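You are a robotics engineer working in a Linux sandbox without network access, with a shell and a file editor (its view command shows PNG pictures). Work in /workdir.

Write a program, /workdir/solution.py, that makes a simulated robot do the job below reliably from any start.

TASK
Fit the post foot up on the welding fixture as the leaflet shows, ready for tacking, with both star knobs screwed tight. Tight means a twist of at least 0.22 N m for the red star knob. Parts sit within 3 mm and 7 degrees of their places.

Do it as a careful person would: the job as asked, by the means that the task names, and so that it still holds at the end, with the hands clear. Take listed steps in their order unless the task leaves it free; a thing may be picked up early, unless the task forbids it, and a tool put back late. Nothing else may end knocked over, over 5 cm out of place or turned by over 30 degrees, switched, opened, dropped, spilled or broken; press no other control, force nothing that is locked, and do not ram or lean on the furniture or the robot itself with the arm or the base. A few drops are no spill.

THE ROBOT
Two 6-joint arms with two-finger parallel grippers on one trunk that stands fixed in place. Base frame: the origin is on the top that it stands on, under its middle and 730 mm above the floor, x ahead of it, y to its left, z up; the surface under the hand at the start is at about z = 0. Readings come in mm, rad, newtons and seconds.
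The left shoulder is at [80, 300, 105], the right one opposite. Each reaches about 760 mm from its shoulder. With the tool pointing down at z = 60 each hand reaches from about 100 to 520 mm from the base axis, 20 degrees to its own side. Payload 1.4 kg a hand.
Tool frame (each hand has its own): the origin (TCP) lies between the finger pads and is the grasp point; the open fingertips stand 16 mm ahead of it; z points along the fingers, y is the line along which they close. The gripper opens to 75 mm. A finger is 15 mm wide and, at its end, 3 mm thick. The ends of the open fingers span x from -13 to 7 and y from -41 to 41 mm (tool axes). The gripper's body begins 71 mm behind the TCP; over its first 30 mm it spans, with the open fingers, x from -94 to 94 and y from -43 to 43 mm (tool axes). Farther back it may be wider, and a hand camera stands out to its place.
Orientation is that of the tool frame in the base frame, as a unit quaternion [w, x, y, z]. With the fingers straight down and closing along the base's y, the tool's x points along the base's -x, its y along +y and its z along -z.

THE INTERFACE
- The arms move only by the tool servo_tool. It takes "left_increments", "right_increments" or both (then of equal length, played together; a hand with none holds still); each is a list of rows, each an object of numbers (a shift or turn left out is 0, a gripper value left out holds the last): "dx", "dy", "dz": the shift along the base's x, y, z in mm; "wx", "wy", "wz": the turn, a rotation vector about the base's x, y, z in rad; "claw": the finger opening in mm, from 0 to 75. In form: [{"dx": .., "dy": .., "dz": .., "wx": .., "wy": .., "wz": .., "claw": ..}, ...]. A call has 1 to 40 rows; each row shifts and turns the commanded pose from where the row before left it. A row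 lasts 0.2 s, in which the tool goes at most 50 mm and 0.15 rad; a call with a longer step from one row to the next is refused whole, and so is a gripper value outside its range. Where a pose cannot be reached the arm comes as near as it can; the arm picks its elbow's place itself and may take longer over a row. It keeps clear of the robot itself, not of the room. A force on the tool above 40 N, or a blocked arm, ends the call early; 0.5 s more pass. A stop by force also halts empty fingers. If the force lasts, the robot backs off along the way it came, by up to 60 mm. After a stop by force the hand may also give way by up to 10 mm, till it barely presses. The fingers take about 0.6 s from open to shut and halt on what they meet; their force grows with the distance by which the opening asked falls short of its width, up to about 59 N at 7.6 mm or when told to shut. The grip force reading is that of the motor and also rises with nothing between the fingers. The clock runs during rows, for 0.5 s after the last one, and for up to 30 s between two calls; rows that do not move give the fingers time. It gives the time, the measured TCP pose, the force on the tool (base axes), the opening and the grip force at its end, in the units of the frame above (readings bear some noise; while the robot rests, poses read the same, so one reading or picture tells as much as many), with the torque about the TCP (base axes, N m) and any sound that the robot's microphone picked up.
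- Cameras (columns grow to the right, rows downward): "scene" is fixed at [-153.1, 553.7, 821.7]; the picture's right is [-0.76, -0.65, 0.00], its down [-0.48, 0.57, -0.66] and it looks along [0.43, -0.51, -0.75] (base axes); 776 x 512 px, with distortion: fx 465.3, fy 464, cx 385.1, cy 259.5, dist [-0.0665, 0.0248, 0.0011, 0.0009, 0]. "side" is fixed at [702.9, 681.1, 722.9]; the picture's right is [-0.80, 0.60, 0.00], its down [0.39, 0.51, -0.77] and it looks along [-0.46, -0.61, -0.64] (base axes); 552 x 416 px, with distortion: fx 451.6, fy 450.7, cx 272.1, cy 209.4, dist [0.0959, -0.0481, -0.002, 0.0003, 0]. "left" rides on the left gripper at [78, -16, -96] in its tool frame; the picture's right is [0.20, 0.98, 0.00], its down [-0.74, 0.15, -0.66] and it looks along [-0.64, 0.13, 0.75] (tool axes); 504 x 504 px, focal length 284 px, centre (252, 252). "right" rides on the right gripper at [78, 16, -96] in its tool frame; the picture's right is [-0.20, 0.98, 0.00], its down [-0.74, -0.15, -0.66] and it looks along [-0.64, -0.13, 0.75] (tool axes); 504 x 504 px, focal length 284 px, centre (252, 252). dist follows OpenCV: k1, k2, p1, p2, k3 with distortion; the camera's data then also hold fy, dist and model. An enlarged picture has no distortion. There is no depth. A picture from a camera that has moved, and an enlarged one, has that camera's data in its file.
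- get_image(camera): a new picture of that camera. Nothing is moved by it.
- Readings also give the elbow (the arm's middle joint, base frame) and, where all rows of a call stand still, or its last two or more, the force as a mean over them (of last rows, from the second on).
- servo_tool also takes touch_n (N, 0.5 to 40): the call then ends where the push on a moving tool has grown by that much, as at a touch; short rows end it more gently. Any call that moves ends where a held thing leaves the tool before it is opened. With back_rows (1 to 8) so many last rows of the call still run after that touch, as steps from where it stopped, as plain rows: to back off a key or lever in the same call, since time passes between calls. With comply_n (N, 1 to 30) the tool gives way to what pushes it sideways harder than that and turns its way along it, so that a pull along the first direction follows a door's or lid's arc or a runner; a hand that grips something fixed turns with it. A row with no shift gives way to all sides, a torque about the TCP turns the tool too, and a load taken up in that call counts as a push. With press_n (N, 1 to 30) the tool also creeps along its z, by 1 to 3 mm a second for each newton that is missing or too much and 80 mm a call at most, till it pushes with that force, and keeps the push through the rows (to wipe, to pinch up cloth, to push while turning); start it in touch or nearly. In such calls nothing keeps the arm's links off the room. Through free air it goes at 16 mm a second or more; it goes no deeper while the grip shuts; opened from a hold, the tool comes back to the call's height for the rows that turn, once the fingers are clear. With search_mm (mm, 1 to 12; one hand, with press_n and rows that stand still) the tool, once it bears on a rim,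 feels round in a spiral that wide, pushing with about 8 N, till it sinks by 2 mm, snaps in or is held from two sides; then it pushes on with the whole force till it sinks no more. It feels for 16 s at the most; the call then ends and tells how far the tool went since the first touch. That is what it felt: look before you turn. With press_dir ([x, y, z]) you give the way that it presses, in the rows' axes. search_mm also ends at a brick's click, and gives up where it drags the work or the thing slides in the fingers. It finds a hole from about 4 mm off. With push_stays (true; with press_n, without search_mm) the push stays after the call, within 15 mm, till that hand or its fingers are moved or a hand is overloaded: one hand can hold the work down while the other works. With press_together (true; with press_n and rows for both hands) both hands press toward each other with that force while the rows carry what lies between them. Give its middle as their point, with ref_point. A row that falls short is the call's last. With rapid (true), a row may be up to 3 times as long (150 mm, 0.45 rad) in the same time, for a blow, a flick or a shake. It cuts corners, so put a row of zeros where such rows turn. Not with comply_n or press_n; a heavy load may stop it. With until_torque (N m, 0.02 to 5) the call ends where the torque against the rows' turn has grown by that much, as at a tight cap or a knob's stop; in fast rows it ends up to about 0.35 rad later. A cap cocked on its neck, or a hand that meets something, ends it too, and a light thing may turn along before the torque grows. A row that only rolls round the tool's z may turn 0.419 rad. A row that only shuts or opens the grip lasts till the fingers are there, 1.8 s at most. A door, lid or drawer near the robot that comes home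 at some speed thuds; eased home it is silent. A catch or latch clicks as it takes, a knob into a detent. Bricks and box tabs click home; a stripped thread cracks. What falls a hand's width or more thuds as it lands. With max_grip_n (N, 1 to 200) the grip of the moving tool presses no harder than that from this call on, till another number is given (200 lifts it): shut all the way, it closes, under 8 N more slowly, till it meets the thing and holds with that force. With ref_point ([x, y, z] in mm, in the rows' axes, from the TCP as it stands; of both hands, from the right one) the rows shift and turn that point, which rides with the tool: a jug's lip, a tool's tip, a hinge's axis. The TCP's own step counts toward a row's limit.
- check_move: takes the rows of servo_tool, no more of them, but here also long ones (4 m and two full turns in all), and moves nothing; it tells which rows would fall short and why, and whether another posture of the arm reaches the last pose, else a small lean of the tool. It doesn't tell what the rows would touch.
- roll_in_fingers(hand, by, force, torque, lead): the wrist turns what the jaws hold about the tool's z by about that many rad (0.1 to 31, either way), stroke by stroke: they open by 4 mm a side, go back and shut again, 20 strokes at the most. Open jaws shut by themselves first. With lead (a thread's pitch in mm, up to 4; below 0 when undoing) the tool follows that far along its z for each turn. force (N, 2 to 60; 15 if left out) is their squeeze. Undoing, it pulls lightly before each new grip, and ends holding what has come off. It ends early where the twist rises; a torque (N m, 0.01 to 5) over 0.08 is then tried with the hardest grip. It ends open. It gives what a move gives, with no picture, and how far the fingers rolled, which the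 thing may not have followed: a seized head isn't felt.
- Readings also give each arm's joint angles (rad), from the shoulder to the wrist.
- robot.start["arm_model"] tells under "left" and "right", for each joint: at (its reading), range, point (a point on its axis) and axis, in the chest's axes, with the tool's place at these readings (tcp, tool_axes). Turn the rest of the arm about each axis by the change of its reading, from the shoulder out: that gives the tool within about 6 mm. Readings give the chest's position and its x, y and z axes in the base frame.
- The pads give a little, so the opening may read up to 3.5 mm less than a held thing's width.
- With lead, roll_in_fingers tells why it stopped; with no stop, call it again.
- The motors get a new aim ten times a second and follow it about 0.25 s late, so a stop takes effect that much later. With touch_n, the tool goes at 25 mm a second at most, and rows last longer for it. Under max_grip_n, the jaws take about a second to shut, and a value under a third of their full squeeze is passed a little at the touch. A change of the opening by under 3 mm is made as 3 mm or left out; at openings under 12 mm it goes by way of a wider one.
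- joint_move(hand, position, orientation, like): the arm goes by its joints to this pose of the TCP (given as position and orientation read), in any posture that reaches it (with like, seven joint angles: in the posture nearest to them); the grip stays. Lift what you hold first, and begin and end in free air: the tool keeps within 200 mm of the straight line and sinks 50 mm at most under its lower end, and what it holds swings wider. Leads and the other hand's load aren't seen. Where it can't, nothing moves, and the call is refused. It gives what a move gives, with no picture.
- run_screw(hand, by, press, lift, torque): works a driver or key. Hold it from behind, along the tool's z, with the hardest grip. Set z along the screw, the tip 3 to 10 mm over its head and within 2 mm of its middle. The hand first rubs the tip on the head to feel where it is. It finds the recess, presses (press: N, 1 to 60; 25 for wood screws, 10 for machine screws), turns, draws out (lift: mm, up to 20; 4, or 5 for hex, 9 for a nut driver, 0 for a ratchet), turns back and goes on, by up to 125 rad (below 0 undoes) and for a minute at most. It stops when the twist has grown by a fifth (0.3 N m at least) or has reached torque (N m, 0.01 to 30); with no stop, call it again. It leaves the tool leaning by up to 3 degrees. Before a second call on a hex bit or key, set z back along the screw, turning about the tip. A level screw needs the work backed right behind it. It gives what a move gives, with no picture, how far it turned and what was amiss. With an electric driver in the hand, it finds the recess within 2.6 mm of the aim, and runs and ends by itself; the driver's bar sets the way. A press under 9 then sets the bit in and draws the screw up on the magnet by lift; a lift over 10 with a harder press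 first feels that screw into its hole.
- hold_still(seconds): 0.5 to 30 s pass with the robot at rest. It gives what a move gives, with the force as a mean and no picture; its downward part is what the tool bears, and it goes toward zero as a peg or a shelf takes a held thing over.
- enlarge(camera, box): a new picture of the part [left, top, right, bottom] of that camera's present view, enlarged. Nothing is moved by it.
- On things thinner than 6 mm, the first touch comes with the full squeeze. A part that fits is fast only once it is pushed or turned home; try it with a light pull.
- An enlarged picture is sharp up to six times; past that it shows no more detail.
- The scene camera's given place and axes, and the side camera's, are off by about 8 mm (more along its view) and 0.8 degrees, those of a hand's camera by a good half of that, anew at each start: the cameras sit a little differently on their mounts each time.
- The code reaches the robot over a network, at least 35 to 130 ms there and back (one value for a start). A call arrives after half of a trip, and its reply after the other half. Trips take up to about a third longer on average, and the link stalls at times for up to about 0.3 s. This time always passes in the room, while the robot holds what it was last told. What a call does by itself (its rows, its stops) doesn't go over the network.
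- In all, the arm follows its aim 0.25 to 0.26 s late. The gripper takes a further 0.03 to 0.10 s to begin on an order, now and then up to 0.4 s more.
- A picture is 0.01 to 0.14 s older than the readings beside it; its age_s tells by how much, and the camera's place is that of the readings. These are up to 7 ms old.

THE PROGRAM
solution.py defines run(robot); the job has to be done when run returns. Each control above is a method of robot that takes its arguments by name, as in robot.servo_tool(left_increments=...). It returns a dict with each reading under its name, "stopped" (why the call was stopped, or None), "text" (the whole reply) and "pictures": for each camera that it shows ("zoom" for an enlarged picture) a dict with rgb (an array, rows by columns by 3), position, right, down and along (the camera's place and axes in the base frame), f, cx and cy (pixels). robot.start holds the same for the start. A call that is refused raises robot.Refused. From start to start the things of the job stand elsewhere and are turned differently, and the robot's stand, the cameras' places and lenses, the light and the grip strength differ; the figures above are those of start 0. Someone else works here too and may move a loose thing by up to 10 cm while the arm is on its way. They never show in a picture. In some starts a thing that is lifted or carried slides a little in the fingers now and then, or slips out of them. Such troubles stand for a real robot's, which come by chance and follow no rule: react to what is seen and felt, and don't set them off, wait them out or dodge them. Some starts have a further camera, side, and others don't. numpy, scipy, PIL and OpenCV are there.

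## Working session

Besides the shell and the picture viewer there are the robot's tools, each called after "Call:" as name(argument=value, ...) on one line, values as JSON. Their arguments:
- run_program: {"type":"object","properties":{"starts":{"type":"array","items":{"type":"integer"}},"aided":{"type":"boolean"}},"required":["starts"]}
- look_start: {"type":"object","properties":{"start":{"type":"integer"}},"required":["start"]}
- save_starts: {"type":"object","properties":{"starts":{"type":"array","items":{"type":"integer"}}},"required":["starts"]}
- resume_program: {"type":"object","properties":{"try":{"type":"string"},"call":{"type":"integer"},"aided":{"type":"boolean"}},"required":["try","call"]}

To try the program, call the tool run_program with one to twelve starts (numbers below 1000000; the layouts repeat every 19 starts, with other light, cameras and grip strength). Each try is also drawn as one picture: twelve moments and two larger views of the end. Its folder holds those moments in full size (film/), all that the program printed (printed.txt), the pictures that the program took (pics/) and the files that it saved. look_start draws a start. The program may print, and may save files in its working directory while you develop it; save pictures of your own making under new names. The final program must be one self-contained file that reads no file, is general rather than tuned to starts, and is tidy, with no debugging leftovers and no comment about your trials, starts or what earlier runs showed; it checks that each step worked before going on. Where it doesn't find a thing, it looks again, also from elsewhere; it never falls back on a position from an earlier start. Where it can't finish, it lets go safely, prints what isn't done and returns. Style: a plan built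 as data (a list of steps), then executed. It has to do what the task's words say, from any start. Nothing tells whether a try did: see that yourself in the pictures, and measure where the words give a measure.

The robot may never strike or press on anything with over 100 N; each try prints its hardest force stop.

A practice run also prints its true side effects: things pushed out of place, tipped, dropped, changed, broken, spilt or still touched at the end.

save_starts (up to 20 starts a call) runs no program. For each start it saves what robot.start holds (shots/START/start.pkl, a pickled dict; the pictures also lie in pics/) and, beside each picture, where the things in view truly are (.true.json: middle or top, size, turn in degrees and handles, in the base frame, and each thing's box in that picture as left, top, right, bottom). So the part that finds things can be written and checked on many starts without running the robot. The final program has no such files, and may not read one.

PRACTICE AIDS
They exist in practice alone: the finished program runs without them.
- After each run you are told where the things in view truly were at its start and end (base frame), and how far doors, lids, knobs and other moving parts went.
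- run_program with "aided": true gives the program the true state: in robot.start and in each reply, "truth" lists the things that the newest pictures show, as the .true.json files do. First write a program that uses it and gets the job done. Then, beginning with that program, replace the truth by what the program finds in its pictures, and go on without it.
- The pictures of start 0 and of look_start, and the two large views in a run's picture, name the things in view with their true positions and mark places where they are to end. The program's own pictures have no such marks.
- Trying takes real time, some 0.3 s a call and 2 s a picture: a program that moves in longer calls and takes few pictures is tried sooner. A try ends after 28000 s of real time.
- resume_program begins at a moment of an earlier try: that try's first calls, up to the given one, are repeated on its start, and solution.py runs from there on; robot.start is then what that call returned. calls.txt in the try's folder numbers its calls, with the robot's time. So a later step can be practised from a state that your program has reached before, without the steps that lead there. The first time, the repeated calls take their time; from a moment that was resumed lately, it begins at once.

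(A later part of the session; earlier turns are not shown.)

```bash
cd /workdir && cat src/i_find.py
```

```text
# ---------------------------------------------------------------- finding the parts

RACKED = [(SOLE, shift(115, -255, -10)), (CROWN, shift(115, -395, -10))] + [
    (kind, shift(x, y, z)) for x in (-33, 23) for kind, y, z in ((CHEEK, -265, -6), (WEB, -343, -18), (GUSSET, -414, -6))]
LOOSE = [KNOB, KNOB, STRAP, STRAP, POST, POST, PIN, PIN, PIPE, BAR, BAR]
SWEEP = 55.


def best_views(views, point, count):
    """The views that show the point largest, from different sides."""
    around = point + np.r_[np.c_[circle(12, sides=6), np.full(6, 6)], [[0, 0, 12]]]
    worth = np.array([view.sees(around).mean() * view.scale(point) for view in views])
    sights, chosen = unit([view.eye - point for view in views]), []
    while len(chosen) < count and worth.max() > .3:
        best = int(np.argmax(worth))
        chosen.append(views[best])
        worth *= np.clip(np.linalg.norm(sights - sights[best], axis=1) * 1.5, .4, 1)
        worth[best] = 0
    return chosen


def evidence(view, colour, world):
    """For each pixel, whether it shows an unknown thing of that colour (None is grey), and whether it can tell."""
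    if view.bare is None:
        view.bare = ~view.hidden(view.hands)
    fitted = [thing for thing in world.things if thing.step]
    unlike = [thing for thing in fitted if not colour or thing.kind.colour != colour and (thing.kind, colour) != (KNOB, YELLOW)]
    screens = [(thing.shape, thing.T, 14. if thing.shape is LEAFLET else 2.) for thing in world.things
               if thing not in world.cell[:2] + unlike]
    tells = view.bare & ~view.hidden(screens)
    if colour:
        return view.coloured(colour) & tells, tells
    view.blockers = view.hands
    known = view.drawn([(thing.shape, thing.T) for thing in world.cell[:2] + fitted])
    known |= np.any([view.coloured(other) for other in (GREEN, YELLOW, BLUE, RED)], 0)
    edges = view.sharp(3, 1.5, 2) & tells & ~grown(known, 4)
    return ~grown(~grown(edges, 10), 10) & tells & ~view.coloured(WOOD), tells


def bearings(view, world, without=None):
    """Put the camera where the fixture and what stands on it show it to be; the motion that undoes this."""
    F, fitted = world.fixture, [thing for thing in world.things if thing.step and thing is not without]
    group = LANDMARKS + [(thing.shape, inv(F) @ thing.T) for thing in fitted]
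    A = lever(F[:3, 3] - view.eye)
    fit = locate(world.unveil([view], *world.cell[:2], *fitted), group, F, A @ spread(1.2, .3) @ A.T)
    drift = fit.T @ inv(F) if fit.share > .4 else SAME
    view.T = inv(drift) @ view.T
    note("bear", round(fit.share, 2), round(fit.length))
    return drift


class Unexplained(View):
    """A view with only those sharp edges that no known thing accounts for; the leaflet's drawings draw no guess."""

    def __init__(self, view, world):
        bearings(view, world)
        vars(self).update(vars(view), blockers=view.hands)
        parts = [(thing.shape, settle_on(world.unveil([view], thing), thing.kind, thing.T, spread(1.5, 1.5)).T)
                 for thing in world.things if thing.kind and view.covers(thing.middle, -80)]
        known = self.drawn([(thing.shape, thing.T) for thing in world.cell[:2]] + parts)
        screens = [(thing.shape, thing.T, 6.) for thing in world.things if not thing.kind and thing not in world.cell[:2]]
        shown = grown(view.sharp(.8, 1.4, 2.5), 1) & ~grown(known, 1.5 + 1.1 * self.scale(self.on_level(self.centre, 20.)))
        self.remaining = [slope * shown[..., None] for slope in view.slopes()]
        self.open = ~self.hidden(view.hands + screens)[..., None]

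    def slopes(self):
        return self.remaining

    @functools.lru_cache(8)
    def grain(self, sigma):
        return super().grain(sigma) * self.open


def grown(mask, radius):
    return cv2.distanceTransform((~mask).astype(np.uint8), cv2.DIST_L2, 5) <= radius


def table_grid(world, step):
    """Points over the table, 9 mm above the furniture and the fitted parts, and which of them a hand can get to."""
    x, y = np.meshgrid(np.arange(-40, 680, step), np.arange(-760, 800, step), indexing="ij")
    points = np.dstack([x, y, np.zeros(x.shape)])
    free = Relief([thing for thing in world.things if not thing.kind]).ground(points) < 31
    points[..., 2] = Relief([thing for thing in world.things if not thing.kind or thing.step]).ground(points) + 9
    local = apply(inv(world.fixture), points)
    reach = np.min([np.linalg.norm(points[..., :2] - shoulder(hand)[:2], axis=2) for hand in SIDE], 0)
    free |= (np.abs(local[..., :2]) < 110).all(-1)
    return points, (np.abs(local[..., 1]) < 605) & (local[..., 0] > -365) & free & (reach < 620) & (reach > 55)


def suspects(views, colour, world):
    """Patches of the table where most views show an unknown thing of that colour, the largest first."""
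    points, usable = table_grid(world, 3.)
    votes, voters = np.zeros((2, usable.sum()))
    for view in views:
        shown, tells = view.odd = evidence(view, colour, world)
        uv = view.pixels(points[usable])
        weight = np.minimum(view.f / np.linalg.norm(points[usable] - view.eye, axis=1), 1.5) ** 2
        votes += weight * sample(shown.astype(np.float32), uv)
        voters += weight * sample(tells.astype(np.float32), uv)
    marked = np.zeros(usable.shape, np.uint8)
    marked[usable] = votes > .55 * voters + .12
    count, labels = cv2.connectedComponents(cv2.morphologyEx(marked, cv2.MORPH_CLOSE, np.ones((3, 3))))
    patches = [points[labels == label] for label in range(1, count)]
    return sorted((patch for patch in patches if len(patch) >= 6), key=len, reverse=True)


def backing(views, kind, T):
    """How much of a part at this pose lies on what the views show as unknown."""
    points, votes, voters = apply(T, kind.core), 0, 0
    for view in views:
        uv = view.pixels(points[view.sees(points)])
        votes, voters = (total + sample(mask.astype(np.float32), uv).sum() for total, mask in zip((votes, voters), view.odd))
    return votes / (voters + .1 * len(points))


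def misfit(views, kind, T, world, backed=True):
    """How far a part at this pose is from being borne by something, outside all things and, if asked, on something unknown."""
    middle, core, skin = (apply(T, points) for points in (kind.shape.middle, kind.core, kind.skin))
    near = [thing for thing in world.things if norm(thing.middle - middle) < thing.shape.radius + kind.shape.radius + 20]
    inside, touch = (np.min([points[:, 2]] + [thing.shape.distance(apply(inv(thing.T), points)) for thing in near], 0)
                     for points in (core, skin))
    return (.5 * max(.8 - backing(views, kind, T) if backed else 0, 0) + (1.2 if backed else .5) * np.mean(inside < -1)
            + .04 * max(touch.min() - 4, -skin[:, 2].min() - 3, 0))


def rate(views, kind, fit, world):
    """Give a fit its merit, by the edges found and by how likely its pose is."""
    scale = sum(view.scale(apply(fit.T, kind.shape.middle)) for view in views)
    fit.merit = fit.share + .08 * math.log(fit.length / scale / 135 + .01) - .006 * fit.surprise - misfit(views, kind, fit.T, world)
    return fit


def best_shift(views, kind, T, spots):
    """The score and pose of the best of the shifts of T."""
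    nudges = np.c_[spots, np.zeros((len(spots), 6 - spots.shape[1]))]
    score = sum(Outline(view, [(kind.shape, SAME)], T, 70).scores(T, nudges, 2.2 * view.scale(T[:3, 3])) for view in views)
    return score.max(), nudge(T, nudges[np.argmax(score)])


def guesses(views, kind, rest, place, spots):
    """For each turn of a part that rests so on a level, the score and pose of its best shift from the place."""
    repeats = len(kind.symmetries) if abs(rest[2, 2]) > .99 else 1
    for yaw in range(0, 360 // repeats, 15 if kind.shape.radius < 50 else 8):
        T = turn(EZ, yaw) @ rest
        yield best_shift(views, kind, pose(place - apply(T, kind.shape.middle) * [1, 1, 0]) @ T, spots)


def top(scored, count):
    return sorted(scored, key=lambda pair: -pair[0])[:count]


def floors(patch):
    """The middle of the patch on each of the levels that a thing may rest on there."""
    levels = np.unique((np.percentile(patch[:, 2] - 9, [10, 80]) / 8).round() * 8)
    return [np.r_[patch.mean(0)[:2], level] for level in levels]


def identify(views, kind, patch, world):
    """The pose in which a part of this kind, resting on the patch, best fits the views."""
    views, doubt, fits = best_views(views, patch.mean(0), 4), spread(2.5, [5, 5, 6]), []
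    spots = np.unique((patch[:, None, :2] + circle(4, sides=4) - patch.mean(0)[:2]).reshape(-1, 2) // 3.5, axis=0) * 3.5 + 1.75
    for place, rest in itertools.product(floors(patch), kind.rests) if views else ():
        for _, T in top(guesses(views[:3], kind, rest, place, spots[::len(spots) // 250 + 1]), 3):
            fits.append(rate(views, kind, settle_on(views, kind, T, doubt), world))
    for fit in sorted(fits, key=lambda fit: -fit.merit)[:2]:
        T = best_shift(views[:3], kind, fit.T, disc(.7 * kind.shape.radius, 2.))[1]
        if norm(gap(fit.T, T)) > 3:
            fits.append(rate(views, kind, settle_on(views, kind, T, doubt), world))
    return max(fits, key=lambda fit: fit.merit, default=Fit(SAME))


def disc(radius, step):
    """A grid of level shifts within the radius."""
    spots = np.array(list(itertools.product(np.arange(-radius, radius, step), repeat=2)))
    return spots[np.linalg.norm(spots, axis=1) < radius]


def examine(views, kind, centre, world):
    """The pose of a part near the centre, however it lies, that best fits enlarged pictures. Poses that suit
    one picture are moved along its line of sight to where they suit all."""
    spots, scored, fits = centre[:2] + disc(SWEEP, 3.), [], []
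    spots = np.c_[spots, Relief([thing for thing in world.things if not thing.kind or thing.step]).ground(spots)]
    for view in views:
        view.blockers = []
    for view in views:
        busy = cv2.GaussianBlur(np.linalg.norm(view.grain(1.), axis=2), (0, 0), .5 * kind.shape.radius * view.scale(centre))
        busy = np.max([sample(busy, view.pixels(spots + EZ * height)) for height in (4, .6 * kind.shape.radius)], 0)
        near = spots[np.argsort(-busy)[:450]]
        poses = [pair for rest in kind.rests + kind.tumbles for pair in guesses([view], kind, rest, near.mean(0), near - near.mean(0))]
        for _, T in top(poses, 200):
            scored.append(best_shift(views, kind, T, np.outer(np.arange(-24, 40, 2.5), unit(view.eye - apply(T, kind.shape.middle)))))
    world.unveil(views)
    rough = [settle_on(views, kind, T, spread(2.5, 7), 2) for _, T in top(scored, 50)]
    for _, fit in top([(fit.share * fit.length, fit) for fit in rough], 4):
        fit = settle_on(views, kind, fit.T, spread(1.5, 3))
        each = [settle_on([view], kind, fit.T, spread(2, 1.2)) for view in views]
        length = sum(one.length for one in each) + 1
        fit.share = length / (sum(one.length / max(one.share, .05) for one in each) + 1)
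        size = length / sum(view.scale(centre) for view in views) / (6 * kind.shape.radius)
        fit.merit = math.sqrt(fit.share * min(size, 1)) - misfit(views, kind, fit.T, world, bool(kind.colour))
        fits.append(fit)
    return max(fits, key=lambda fit: fit.merit)


def settle_on(views, kind, T, doubt, tries=3):
    """Fit a part near the pose T; its doubt is about its middle, and a round part keeps its turn."""
    middle = pose(kind.shape.middle)
    if kind.round:
        keep = np.eye(6) - .98 * np.outer(*[np.r_[0, 0, 0, T[:3, 2]]] * 2)
        doubt = keep @ doubt @ keep.T
    fit = locate(views, [(kind.shape, inv(middle))], T @ middle, doubt, tries)
    fit.surprise, fit.T = surprise(fit.T, T @ middle, doubt), fit.T @ inv(middle)
    return fit


def levelled(kind, T, relief, eye):
    """The pose near T, and in line with it from the eye, in which the part rests on a level top; None if it leans."""
    turns = yaws(360) if kind.round else kind.symmetries
    ups = (turns[:, None, :3, :3] @ kind.ups[:, :, None]).reshape(-1, 3) @ T[:3, :3].T
    up, middle = ups[np.argmax(ups[:, 2])], apply(T, kind.shape.middle)
    level = pose(middle, align(up, EZ)) @ pose(-middle) @ T
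    lowest, sight = apply(level, kind.shape.corners)[:, 2].min(), unit(eye - middle)
    height = lowest - relief.ground(middle)
    rests = up[2] > math.cos(9 * DEG) and (-5 < height < 8 or lowest < 0)
    return pose(-height * sight / max(sight[2], .5)) @ level if rests else None


def fit_free(views, kind, fit, relief):
    """The fit of a free part, put level if the views allow that; the more readily if it seems sunk into its support."""
    level = levelled(kind, fit.T, relief, np.mean([view.eye for view in views], 0))
    flat = fit if level is None else settle_on(views, kind, level, spread([2.5, 2.5, .04], [.05, .05, 4]))
    sunk = apply(flat.T - fit.T, kind.shape.middle)[2] > 2
    return flat if flat.share > fit.share - (.3 if sunk else .12) else fit


def rest_fits(view, kind, middle, relief):
    """Fits of a part in each of the ways it can rest, at the place where the view shows its middle."""
    ground = relief.ground(middle)
    for rest in kind.rests:
        place = np.r_[view.on_level(view.pixels(middle), ground + apply(rest, kind.shape.middle)[2])[:2], ground]
        for _, T in top(guesses([view], kind, rest, place, disc(14, 2.)), 2):
            yield settle_on([view], kind, T, spread([2.5, 2.5, 1.5], [1.5, 1.5, 5]))


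def pegs_up(view, T):
    """Whether a near view shows pegs standing on top of a bar that lies level at the pose T."""
    return locate([view], [(PEGS, SAME)], T @ shift(z=14) @ turn(EX, 180) if T[2, 2] > 0 else T, spread(1.2, 1.)).share > .39


def find_leaflet(views, world):
    foot = apply(world.fixture, [(240, y, 20 - DECK) for y in range(-330, 331, 30)])
    views = sorted(world.unveil(views), key=lambda view: -view.sees(foot).sum())[:7]
    fits = [locate(views, [(LEAFLET, SAME)], world.fixture @ shift(240, y, -DECK), spread([25, 18, .5], [.2, .6, 4.5]))
            for y in range(-160, 161, 40)]
    return max(fits, key=lambda fit: fit.share * fit.length ** .3)


def find_racked(views, world):
    """Look for the plates in their holders; the kinds of those that are not there."""
    things, missing = [world.add(kind.shape, world.fixture @ place, kind) for kind, place in RACKED], []
    for thing in things:
        doubt = spread([6, 6, 1], [.5, .5, 4]) if thing.kind in (SOLE, CROWN) else spread(1, 1.2)
        fit = settle_on(best_views(world.unveil(views, thing), thing.middle, 4), thing.kind, thing.T, doubt)
        thing.T, thing.depth = fit.T, 12. * (thing.kind not in (SOLE, CROWN))
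        if fit.share < .4:
            world.things.remove(thing)
            missing.append(thing.kind)
    return missing


def forget_moved(views, world, point, radius):
    """Forget the free parts near the point that the views no longer show in their places; their kinds."""
    moved = []
    for thing in world.things:
        if thing.kind and not thing.step and norm((thing.middle - point)[:2]) < radius:
            near = best_views(world.unveil(views, thing), thing.middle, 4)
            share = settle_on(near, thing.kind, thing.T, spread(1.5, 2)).share if len(near) > 1 else 1
            note("still", thing.name, round(share, 2))
            moved += [thing] * (share < .3)
    world.things = [thing for thing in world.things if thing not in moved]
    return [thing.kind for thing in moved]


def find_loose(views, world, wanted, close_ups, within=None, places=()):
    """Look all over the views for parts of the wanted kinds, then closer where in doubt and at the places;
    the kinds not found. Patches have to be within a (point, radius), if one is given."""
    wanted = list(wanted)

    def kinds():
        return [kind for kind in dict.fromkeys(wanted) if kind.colour == colour]

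    def best(method, views, where):
        return max(((method(world.unveil(views), kind, where, world), kind) for kind in kinds()), key=lambda pair: pair[0].merit)

    def accept(views, count, fit, kind):
        views = best_views(world.unveil(views), apply(fit.T, kind.shape.middle), count) or views
        fit = fit_free(views, kind, settle_on(views, kind, fit.T, spread(1.5, 2)), world.relief())
        thing = world.add(kind.shape, fit.T, kind)
        thing.depth = min(max(world.relief(thing).ground(thing.middle) - apply(fit.T, kind.skin)[:, 2].min(), 0), 56)
        wanted.remove(kind)
        note("found", kind.name, thing.middle.round(), thing.T[2, 2].round(2))

    def look_closer(centre):
        closer = close_ups(centre, 2 * max(kind.shape.radius for kind in kinds()) + 2 * SWEEP)
        for view in closer if colour else ():
            view.odd = evidence(view, colour, world)
        if len(closer) > 1:
            fit, kind = best(examine, [Unexplained(view, world) for view in closer], centre)
            note("closer", "all", kind.name, centre.round(), round(fit.share, 2), round(fit.merit, 2))
            if fit.merit > .5:
                accept(closer, 1, fit, kind)
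            keep(closer, [(kind.shape, fit.T)], patch=centre[None])

    def remoteness(patch):
        return norm((patch.mean(0) - within[0])[:2]) if within else 0

    for colour in dict.fromkeys(kind.colour for kind in sorted(wanted, key=lambda kind: not kind.colour)):
        patches, doubtful = [patch for patch in suspects(views, colour, world) if not within or remoteness(patch) < within[1]], []
        patches.sort(key=lambda patch: (remoteness(patch) + 20) * (1 + (patch[0, 0] < 30)) / len(patch) ** .3)
        patches = patches[:14]
        while patches and kinds():
            patch = patches.pop(0)
            fit, kind = best(identify, views, patch)
            note("patch", len(patch), patch.mean(0).round(), kind.name.split()[-1], round(fit.merit, 2))
            if fit.merit > (.5 if colour else .7):
                accept(views, 3, fit, kind)
            elif fit.merit > (.3 if colour else .5):
                look_closer(apply(fit.T, kind.shape.middle))
            else:
                doubtful.append((fit.merit, patch.mean(0)))
            rest = patch[world.things[-1].shape.distance(apply(inv(world.things[-1].T), patch)) > 12]
            patches += [rest] * (20 < len(rest) < len(patch))
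        centres = []
        for centre in [*places] + [centre for _, centre in top(doubtful, 4)]:
            if kinds() and all(norm((centre - other)[:2]) > .65 * SWEEP for other in centres):
                look_closer(centre)
                centres.append(centre)
    return wanted
```

```bash
cd /workdir && cat > cs.py <<'E'
import cv2,numpy as np,glob,sys,os,json
run,a,b=sys.argv[1],int(sys.argv[2]),int(sys.argv[3]); S=int(sys.argv[4]) if len(sys.argv)>4 else 190
only=sys.argv[5] if len(sys.argv)>5 else ''
fs=sorted((int(os.path.basename(f).split('_')[0]),f) for f in glob.glob(f'runs/{run}/pics/*{only}.png'))
fs=[(n,f) for n,f in fs if a<=n<=b]
W=max(1,1520//S); tiles=[]
for n,f in fs:
    im=cv2.imread(f); im=cv2.resize(im,(S,S),interpolation=cv2.INTER_AREA)
    im=np.clip(im.astype(float)*1.5,0,255).astype(np.uint8)
    cv2.putText(im,str(n),(2,14),0,.5,(0,255,255),1); tiles.append(im)
while len(tiles)%W: tiles.append(np.zeros((S,S,3),np.uint8))
cv2.imwrite('v/a.png',np.vstack([np.hstack(tiles[i:i+W]) for i in range(0,len(tiles),W)])); print(len(fs))
E
python3 cs.py 044_start9668 560 900 170 zoom; awk '$1%50==0' runs/044_start9668/calls.txt | head -20 | tr '\n' ';'
```

```text
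64
50 196.4 s get_image;100 395.6 s enlarge;150 569.2 s servo_tool;200 692.5 s servo_tool;250 814.7 s servo_tool;300 916.4 s servo_tool;350 996.9 s servo_tool;400 1080.6 s servo_tool;450 1181.5 s servo_tool;500 1318.2 s servo_tool;550 1502.5 s servo_tool;600 1773.5 s enlarge;650 2098.9 s servo_tool;700 2298.2 s get_image;750 2525.8 s servo_tool;800 2681.1 s servo_tool;850 2755.7 s servo_tool;900 2871.4 s servo_tool;950 3058.1 s servo_tool;1000 3223.5 s servo_tool;
```

View /workdir/v/a.png

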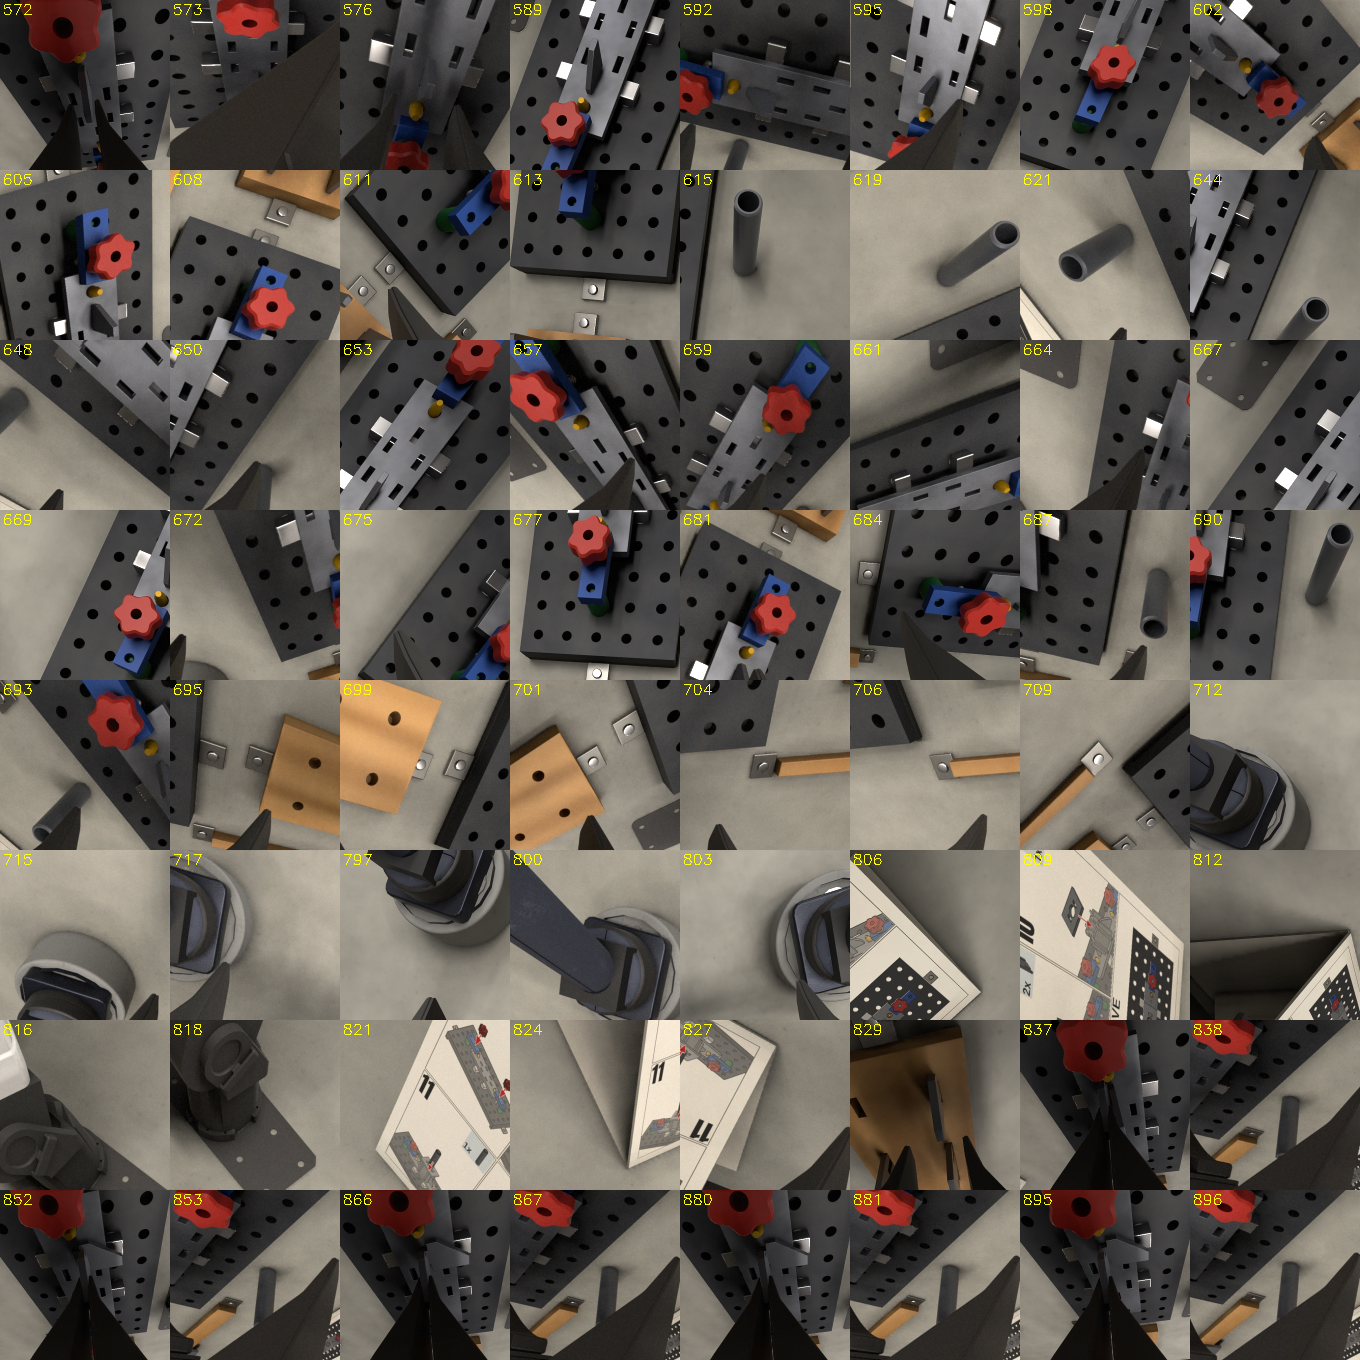

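```bash
cd /workdir && python3 cs.py 044_start9668 552 596 380; sed -n 552,592p runs/044_start9668/calls.txt | tr '\n' ';'; cat runs/044_start9668/printed.txt | head -3
```

```text
12
552 1532.1 s servo_tool;553 1532.2 s enlarge;554 1537.6 s servo_tool;555 1544.2 s servo_tool;556 1544.3 s enlarge;557 1549.7 s servo_tool;558 1549.7 s enlarge;559 1576.6 s servo_tool;560 1576.8 s enlarge;561 1581.0 s servo_tool;562 1589.6 s servo_tool;563 1590.8 s servo_tool;564 1590.9 s enlarge;565 1597.9 s servo_tool;566 1597.9 s enlarge;567 1628.9 s servo_tool;568 1634.2 s servo_tool;569 1634.2 s get_image;570 1642.8 s servo_tool;571 1646.4 s servo_tool;572 1646.5 s get_image;573 1651.5 s servo_tool;574 1651.5 s get_image;575 1658.7 s servo_tool;576 1658.8 s get_image;577 1666.4 s servo_tool;578 1666.5 s get_image;579 1673.1 s servo_tool;580 1673.1 s get_image;581 1679.1 s servo_tool;582 1679.2 s get_image;583 1685.0 s servo_tool;584 1693.2 s servo_tool;585 1693.2 s get_image;586 1706.5 s servo_tool;587 1709.6 s servo_tool;588 1709.7 s enlarge;589 1713.7 s servo_tool;590 1719.1 s servo_tool;591 1719.2 s enlarge;592 1726.4 s servo_tool;While fitting the gusset plate at (0, 35): the gusset plate is not where it was.
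While fitting the gusset plate at (0, 35): no gusset plate was found.
While fitting the gusset plate at (0, 35): the gusset plate would not go in.
```

View /workdir/v/a.png

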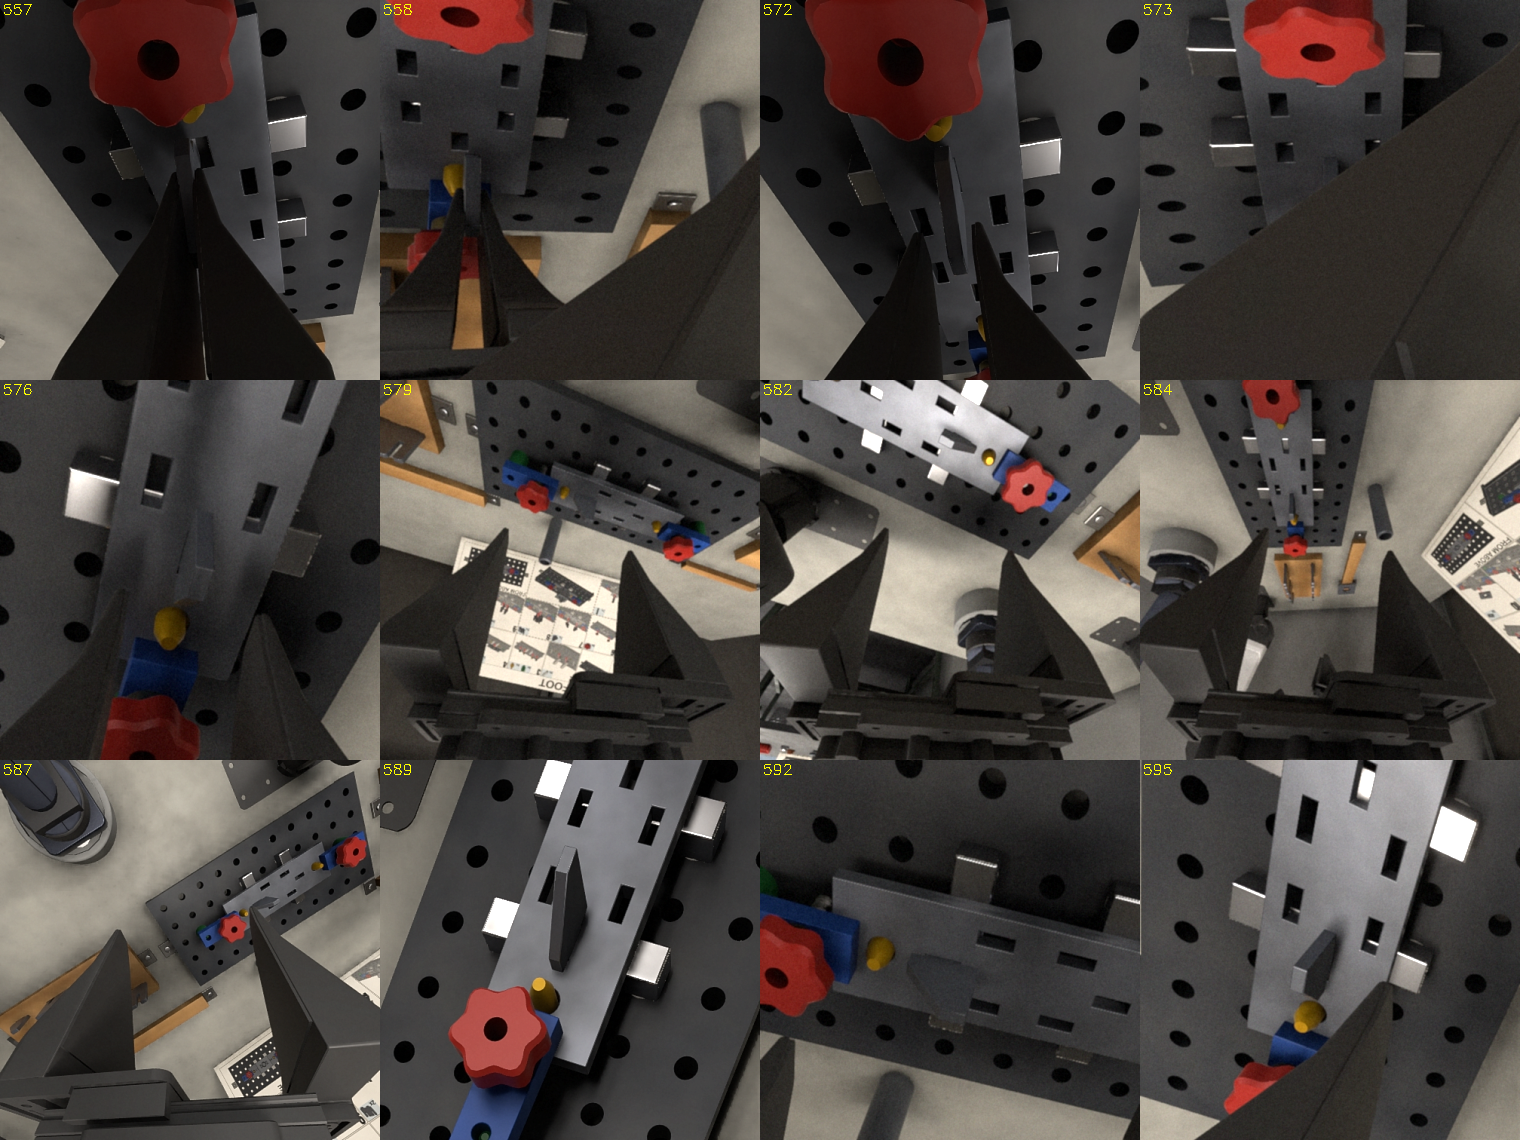

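```bash
cd /workdir && cat src/g_arm.py
```

```text
# ---------------------------------------------------------------- the arms

GRIP = 40
FOOT = (38, 102, 67)  # half depth, half width and height of the room round an arm's foot that no hand may enter
FELL_SHORT = "fell short of its aim"
ROW_KEYS = ("dx", "dy", "dz", "wx", "wy", "wz")
ERROR_SPREAD = np.r_[[6.] * 3, [1.5 * DEG] * 3, [2 * DEG] * 3, [3 * DEG, 5 * DEG], [4.] * 3, [.4 * DEG] * 3]


@functools.lru_cache(None)
def hand_points(hand, opening):
    """Points all over the hand, and how many margins each has to keep."""
    fingers = fingers_shape(opening, 5.)
    tips = fingers.corners[fingers.corners[:, 2] > 0]
    camera = apply(MOUNTS[hand], list(itertools.product((-13, 13), (-13, 13), (-24, 1))))
    bracket = np.linspace((4, 0, -108), apply(MOUNTS[hand], (0, 0, -18)), 5)
    belly = list(itertools.product((-76, -56, -36, -16), (-24, 0, 24), (-66,)))
    points = np.r_[tips, fingers.samples[:, :3], body_shape(opening).samples[:, :3], belly, camera, bracket]
    points = points[(points[:, 2] > -125) | (points[:, 2] < -190)]
    return points, np.where(points[:, 2] < -25, 2, 1)


@functools.lru_cache(None)
def hand_hull(hand, opening):
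    """The hand's outermost points, those of its camera, and some between them."""
    points = hand_points(hand, opening)[0]
    return np.r_[points[ConvexHull(points).vertices], points[points[:, 0] > 60], points[::11]]


class Arm:
    """One arm. Angles are those of the motors; poses are true ones, by the errors that calibration has found."""

    def __init__(self, robot, hand, world):
        self.robot, self.hand, self.world, self.other = robot, hand, world, None
        self.load = self.grasp = self.meant = self.width = None
        self.set_errors(np.zeros(len(ERROR_SPREAD)))
        self.note(robot.start)
        self.command = self.reading
        self.barred = []
        self.home = joints(hand, pose(shoulder(hand)) @ turn(EZ, 8 * SIDE[hand]) @ shift(190, 0, 190) @ turn(EY, -20) @ DOWN)

    def set_errors(self, errors):
        """The errors are a nudge of the arm's foot, offsets of five joints, and a nudge of the camera."""
        foot = pose(shoulder(self.hand))
        self.base = nudge(foot, errors[:6]) @ inv(foot)
        self.offsets, self.mount = np.r_[0, errors[6:11]], nudge(MOUNTS[self.hand], errors[11:])

    def note(self, reply):
        self.reading = pose(reply[self.hand + "_position"], from_quaternion(reply[self.hand + "_orientation"]))
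        self.q, self.opening = joints(self.hand, self.reading), reply[self.hand + "_gripper_width"]
        self.twist = reply[self.hand + "_moment"][2]
        if self.load:
            self.load.T = self.tool() @ inv(self.grasp)

    def tool(self, q=None):
        return self.base @ forward(self.hand, (self.q if q is None else q) + self.offsets)

    def solve(self, T):
        return joints(self.hand, inv(self.base) @ T) - self.offsets

    def camera_jacobian(self, q):
        """The camera's pose, and its nudge for each of the errors."""
        T, points, axes = chain(self.hand, q + self.offsets)
        T = self.base @ T
        camera = T @ self.mount
        points = np.r_[[apply(self.base, shoulder(self.hand))] * 3, apply(self.base, points[1:]), [camera[:3, 3]] * 3]
        axes = np.r_[np.eye(3), axes[1:] @ self.base[:3, :3].T, T[:3, :3].T]
        turns = np.c_[cross(axes, camera[:3, 3] - points), axes]
        return camera, np.r_[np.eye(3, 6), turns[:8], np.c_[T[:3, :3].T, np.zeros((3, 3))], turns[8:]].T

    def rods(self, q=None):
        """The foot, upper arm, forearm and wrist, and the hand lengthwise and across."""
        T, p, _ = chain(self.hand, self.q if q is None else q)
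        p = apply(self.base, np.concatenate([p[..., :5, :], apply(T, [(0, 0, -25), (-70, 0, -85), (70, 0, -100)])], -2))
        return [Rod(p[..., i, :], p[..., i + 1, :], radius) for i, radius in ((0, 49), (1, 36), (2, 44), (3, 40), (4, 50), (6, 45))]

    def blockers(self, margin=2.):
        T, opening = self.tool(), round(self.opening)
        return [(fingers_shape(opening), T, margin), (body_shape(opening), T, margin)] + [
            (rod, SAME, margin + 5) for rod in self.rods()[:3]]

    def clearance(self, q, opening, others, extra=None):
        """For each of a stack of postures, by how much the arm keeps clear of itself and the feet, and of the other arm's rods."""
        hull, rods = hand_hull(self.hand, round(opening)), self.rods(q)
        true = apply(self.tool(q), hull if extra is None else np.r_[hull, extra[::len(extra) // 20 + 1]])
        both = np.concatenate([true, apply(self.base @ forward(self.hand, q), hull)], 1)
        links = np.concatenate([np.linspace(rod.a, rod.b, 4, axis=1)[:, 1:] for rod in rods[1:4]], 1)
        apart = [np.minimum(rod.distance(true).min(1), rod.distance(links).min(1) - 40) - margin
                 for rod, margin in zip(others, (12, 40, 40, 35, 40, 40))]
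        feet = (np.abs(np.abs(both) - shoulder("left")) - FOOT).max(2).min(1)
        return np.min([rod.distance(both).min(1) for rod in rods[:2]] + [feet], 0), np.min(apart, 0)

    def room(self, q, opening, relief, others=None, extra=None, spare=8):
        """For each of a stack of postures, the margins that the arm keeps: 0 is too few, 3 is all.
        The other arm is at home unless its rods are given."""
        points, needed = hand_points(self.hand, round(opening))
        if extra is not None:
            points, needed = np.r_[points, extra], np.r_[needed, np.ones(len(extra), int)]
        kept = relief.room(apply(self.tool(q).astype(np.float32), points.astype(np.float32)))
        near = np.minimum(*self.clearance(q, opening, others or self.other.rods(self.other.home), extra))
        links = np.concatenate([np.linspace(rod.a, rod.b, 5, axis=1)[:, 1:] for rod in self.rods(q)[1:4]], 1)
        clear = (kept >= needed).all(1) & (links[..., 2] > relief.height(links, 1 + (spare > 0)) + 35).all(1)
        return np.minimum(kept.min(1), np.digitize(near - spare, (0, 6, 12))) * clear

    def strain(self, *postures):
        """The cost of postures by their nearness to the joints' stops and to where the arm could not get."""
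        margin = np.min([slack(q) for q in postures], 0)
        barred = np.any([np.abs(q - bar).max(-1) < .25 for q in postures for bar in self.barred], 0)
        return np.where(margin > .045, .08 / (np.abs(margin) + .02) + 8 * barred, np.inf)

    def refuges(self, relief):
        """The home posture, and those farther to the arm's own side for which there is room."""
        q = self.home + np.outer([0, 35, 70], [SIDE[self.hand] * DEG, 0, 0, 0, 0, 0])
        return list(q[:1 + int(np.cumprod(self.room(q[1:], 75, relief) == 3).sum())])

    # -------- moving

    def call(self, control, **arguments):
        try:
            reply = getattr(self.robot, control)(**arguments)
        except self.robot.Refused as refusal:
            raise Trouble(f"{control} was refused: {refusal}")
        self.note(reply)
        self.other.note(reply)
        return reply

    def send(self, path, claw=None, **options):
        """Play a row for each posture of the path; why it was stopped, if it was."""
        if not np.isfinite(path).all():
            raise Blocked(self, self.aim, "cannot reach a pose")
        rows = []
        for target in forward(self.hand, np.array(path)):
            d = gap(self.command, target)
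            count = int(max(norm(d[:3]) / 48, norm(d[3:]) / .145) / (3 if options.get("rapid") else 1)) + 1
            step = np.r_[(d[:3] / count).round(1), (d[3:] / count).round(3)]
            for _ in range(count):
                rows.append(dict(zip(ROW_KEYS, step.tolist())))
                self.command = nudge(self.command, step)
        if claw is not None:
            rows[min(len(rows) - 1, 4)]["claw"] = float(np.clip(claw, 0, 75))
        for first in range(0, len(rows), 40):
            reply = self.call("servo_tool", **{self.hand + "_increments": rows[first:first + 40]}, **options)
            stopped = reply["stopped"] or "out of reach" in reply["text"] and FELL_SHORT
            if stopped or first + 40 >= len(rows) and norm(gap(self.command, self.reading)[:3]) > 40:
                note("SHORT", [l[:60] for l in reply["text"].split("\n") if "row" in l and not stopped])
                self.command = self.reading
                return stopped or FELL_SHORT

    @property
    def aim(self):
        return joints(self.hand, self.command)

    def line(self, start, end, step=12.):
        """Postures along the straight line between two postures, without the first."""
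        A = self.tool(start)
        d = gap(A, self.tool(end))
        count = int(max(norm(d[:3]), norm(d[3:]) * 200) / step) + 1
        path = self.solve(np.array([nudge(A, d * (i + 1) / count) for i in range(count)]))
        return list(np.where(slack(path)[:, None] > 0, path, np.linspace(start, end, count + 1)[1:]))

    def friction(self, q):
        """The angles by which friction holds the joints back from their aims."""
        reach = norm(forward(self.hand, q)[:2, 3] - shoulder(self.hand)[:2]) * (1 + .7 * (self.load.kind.mass if self.load else 0))
        return (np.array([5.5, 8, 11, 9, 15, 14.5]) + reach * np.array([0, .036, .022, .014, 0, 0])) / 1000

    def shake(self, q, swings=7):
        """A dying swing round a posture, from just over the joints' friction to under it."""
        swing = self.friction(q) * [1, 1, -1, 1, 1, 1]
        return [q + swing * size * (-1) ** i for i, size in enumerate(np.linspace(1.25, .55, swings)) for _ in range(2)] + [q]

    def dip(self, high, low):
        """Rise to one posture and sink to a lower one, each joint pushed past its friction; the miss."""
        push = self.friction(high) * np.where(low < high - .004, -1, 1)
        self.follow([high - 1.4 * push] * 3 + list(np.linspace(high, low, 4)[1:] + push))
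        return gap(forward(self.hand, low), self.reading)

    def ahead(self, path):
        """The path from its second posture on, with each joint's aim ahead by its friction."""
        return list(path + .8 * self.friction(path[0]) * np.tanh(np.gradient(path, axis=0) / .002))[1:]

    def creep(self, q):
        """Land at a posture, keeping closely to the straight line there."""
        self.follow(self.ahead(np.array([self.aim] + self.line(self.aim, q, 4.))) + [q], landing=True)

    def trace(self, tools, **options):
        """Take the hand closely through poses; why it was stopped, if it was."""
        return self.send(self.ahead(self.solve(np.array(tools))), **options)

    def roll(self, centre, start, end, pace=7, lead=0., **options):
        """Turn the hand about the z of the pose centre from one angle to another, by pace degrees a row."""
        angles = np.linspace(start, end, int(abs(end - start) / pace) + 3)
        return self.trace([centre @ shift(z=lead * (angle - start) / 360) @ turn(EZ, angle) for angle in angles], **options)

    def sweep(self, centre, opening):
        """The least and the greatest angle to which the hand is free to roll about the z of the pose centre."""
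        ends, relief = [], self.world.relief()
        others = self.other.rods(self.other.refuges(relief)[-1])
        for side in (-1, 1):
            q = self.solve(centre @ np.array([turn(EZ, side * angle) for angle in range(5, 250, 5)]))
            free = slack(q) > .06
            free[free] = self.room(q[free], opening, relief, others) > 0 if free.any() else []
            ends.append(5 * side * int(np.argmin(np.r_[free, False])))
        return ends

    def allow_for(self, miss):
        """Take it that the arm will miss its next aims by as much."""
        self.command = nudge(self.command, miss)

    def glide(self, q, step=12., claw=None, landing=False, free=True):
        """Go straight to a posture."""
        if not slack(q) > -.02:
            raise Blocked(self, self.aim, "cannot reach a pose")
        self.follow(self.line(self.aim, q, step), claw, landing, free)

    def follow(self, path, claw=None, landing=False, free=True):
        """A landing ends in a dying shake that frees the joints from their friction.
        What a free hand is then still off is its sag, for which later moves allow."""
        stopped = self.send(path + self.shake(path[-1]) if landing else path, claw)
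        if stopped == FELL_SHORT:
            raise Blocked(self, path[-1], stopped)
        if stopped:
            raise Trouble(f"the {self.hand} arm was {stopped}")
        if landing:
            self.miss = gap(self.command, self.reading)
            self.allow_for(self.miss * free * (1 if norm(self.miss[:3]) > 2.5 else .5))

    def set_claw(self, opening):
        """Work the fingers alone; 0 shuts them on what is between them."""
        self.call("servo_tool", **{self.hand + "_increments": [{"claw": float(min(opening, 75))}, {}]}, max_grip_n=GRIP)

    def settle(self, q, within=1.2, step=12., claw=None):
        for _ in range(4):
            self.glide(q, step, claw, landing=True)
            if norm(self.miss[:3]) < within and norm(self.miss[3:]) < .01 * within:
                return

    def raised(self, q, height):
        """The posture up to that much straight above q; where the reach ends, the shoulder lifts the rest."""
        T = self.tool(q)
        for share in (1, .75, .5, .25, 0):
            above = self.solve(shift(z=height * share) @ T) if share else q.copy()
            if slack(above) > .02 and above[2] > min(q[2] - .1, .8) or not share:
                above[1] -= height * (1 - share) / max(norm(T[:2, 3] - shoulder(self.hand)[:2]), 150)
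                return above

    def route(self, start, goal, opening, tight):
        """A path up, across and down that clears all known things, if there is one.
        A tight one may come as near to the arms as its ends are."""
        relief, others = self.world.relief(), self.other.rods()
        held = apply(inv(self.grasp), self.load.shape.corners) if self.load else None
        spare = min(np.min(self.clearance(np.array([start, goal]), opening, others, held)), 0) - 3 if tight else 6
        points = hand_points(self.hand, round(opening))[0]
        points = points if held is None else np.r_[points, held]
        for up, down in sorted(itertools.product((0, 25, 50, 85, 130, 190), repeat=2), key=sum):
            a, b = self.raised(start, up), self.raised(goal, down)
            dense = np.linspace(a, b, int(np.abs(b - a).max() / .02) + 2)
            placed = apply(self.tool(dense), points)
            travelled = np.linalg.norm(placed[:, 0] - placed[0, 0], axis=1)
            to_go = np.linalg.norm(placed[:, 0] - placed[-1, 0], axis=1)
            needed = np.minimum(np.minimum(travelled, to_go) * .4, 16)
            above = (placed[..., 2] - np.maximum(relief.height(placed), self.world.unseen)).min(1)
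            reached = slack(dense).min() > min(slack(start), slack(goal), 0) - .01
            if reached and (above > needed).all() and self.room(dense, opening, relief, others, held, spare).all():
                break
        else:
            return None
        pace = .1 if self.load else .14
        count = int(1.4 * max(np.abs(b - a).max(), np.abs(b - a)[3:].sum() / 1.5) / pace) + 2
        across = [a + (b - a) * (1 - math.cos(math.pi * (i + 1) / count)) / 2 for i in range(count)]
        return (self.line(start, a, 20.) + [a] if up else []) + across + ([b] + self.line(b, goal, 15.) if down else [])

    def go(self, q, claw=None, landing=False):
        """Go to a posture by a clear path, if need be by way of the home posture."""
        drawn_in = [np.r_[yaw, self.home[1:]] for yaw in (self.aim[0], q[0])]
        for tight, stops in itertools.product((False, True), ([q], [self.home, q], drawn_in + [q])):
            legs = [self.route(a, b, claw or self.opening, tight) for a, b in zip([self.aim] + stops, stops)]
            if all(legs):
                return self.follow(sum(legs, []), claw, landing)
        raise Blocked(self, q, "has no clear path")

    def travel(self, q, claw=None, landing=False):
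        """Go to a posture; the other arm draws back as far as is needed."""
        if not slack(q) > -.02:
            raise Blocked(self, self.aim, "cannot reach a pose")
        for spare in (25, 90):
            with contextlib.suppress(Blocked):
                self.other.make_way(np.r_[np.linspace(self.raised(self.aim, 60), self.raised(q, 60), 12)[2:], [q]], spare)
                return self.go(q, claw, landing)
        self.go(q, claw, landing)

    def make_way(self, way, spare=25):
        """Draw back, unless the hand is loaded, until the other arm has so much to spare in the postures of its way."""
        places = [self.aim] + self.refuges(self.world.relief()) * (not self.load)
        best = np.argmax([min(self.other.clearance(way, 75, self.rods(q))[1].min(), spare) for q in places])
        if np.abs(places[best] - self.aim).max() > .1:
            self.go(places[best], claw=75)

    def withdraw(self):
        if np.abs(self.aim - self.home)[1:].max() > .1 or (self.aim - self.home)[0] * SIDE[self.hand] < -.1:
            self.travel(self.home, claw=None if self.load else 75)

    # -------- looking

    def watch(self, points):
        """Go where the camera shows these points past the other hand, unless it does so already."""
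        point, screens = points.mean(0), self.other.blockers(0.)
        turns = np.array(list(itertools.product(np.array([-20, 0, 25, 50]) * SIDE[self.hand], [0], [0], range(-30, 11, 10),
                                                range(-60, 61, 10), range(-110, 111, 10))))
        q = np.r_[[self.aim], self.home + turns * DEG]
        tools = self.tool(q)
        sight = unit(apply(np.linalg.inv(tools @ self.mount), [point])[:, 0])
        cost = np.linalg.norm(sight - unit([0, -.42, 1]), axis=1) + np.abs(q - self.home) @ [.06, .1, .1, .11, .17, .03]
        cost += np.maximum(210 - np.linalg.norm(tools[:, :2, 3] - point[:2], axis=1), 0) / 120 + 9 * (slack(q) < .1)
        cost[0] -= .2
        best = np.argsort(cost)[:400]
        q, cost, others = q[best], cost[best], self.other.rods()
        cost += np.maximum(40 - self.clearance(q, 75, others)[1], 0) / 30 + 9 * (self.room(q, 75, self.world.relief(), others) < 3)
        best = np.argsort(cost)[:100]
        for i in best:
            eye = (self.tool(q[i]) @ self.mount)[:3, 3]
            cost[i] += np.any([shape.hides(apply(inv(T), points), apply(inv(T), eye)) for shape, T, _ in screens], 0).mean()
        best = q[best[cost[best].argmin()]]
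        if np.abs(best - self.aim).max() > .01:
            with contextlib.suppress(Blocked):
                self.go(best, claw=75)

    def look(self, point=None, span=None):
        """A picture from this hand; given a point, enlarged to show a span of so many millimetres round it."""
        camera = self.tool() @ self.mount
        local = apply(inv(camera), point) if point is not None else None
        half = 252 if local is None else int(np.clip(142 * span / max(local[2], 1), 45, 252))
        if half > 235:
            reply = self.robot.get_image(camera=self.hand)
        else:
            u, v = np.clip(local[:2] / local[2] * 284 + 252, half, 504 - half).astype(int).tolist()
            reply = self.robot.enlarge(camera=self.hand, box=[u - half, v - half, u + half, v + half])
        view = View(next(iter(reply["pictures"].values())), camera)
        view.arm, view.q = self, self.q
        view.hands = view.blockers = self.blockers() + self.other.blockers(3.)
        return view
```

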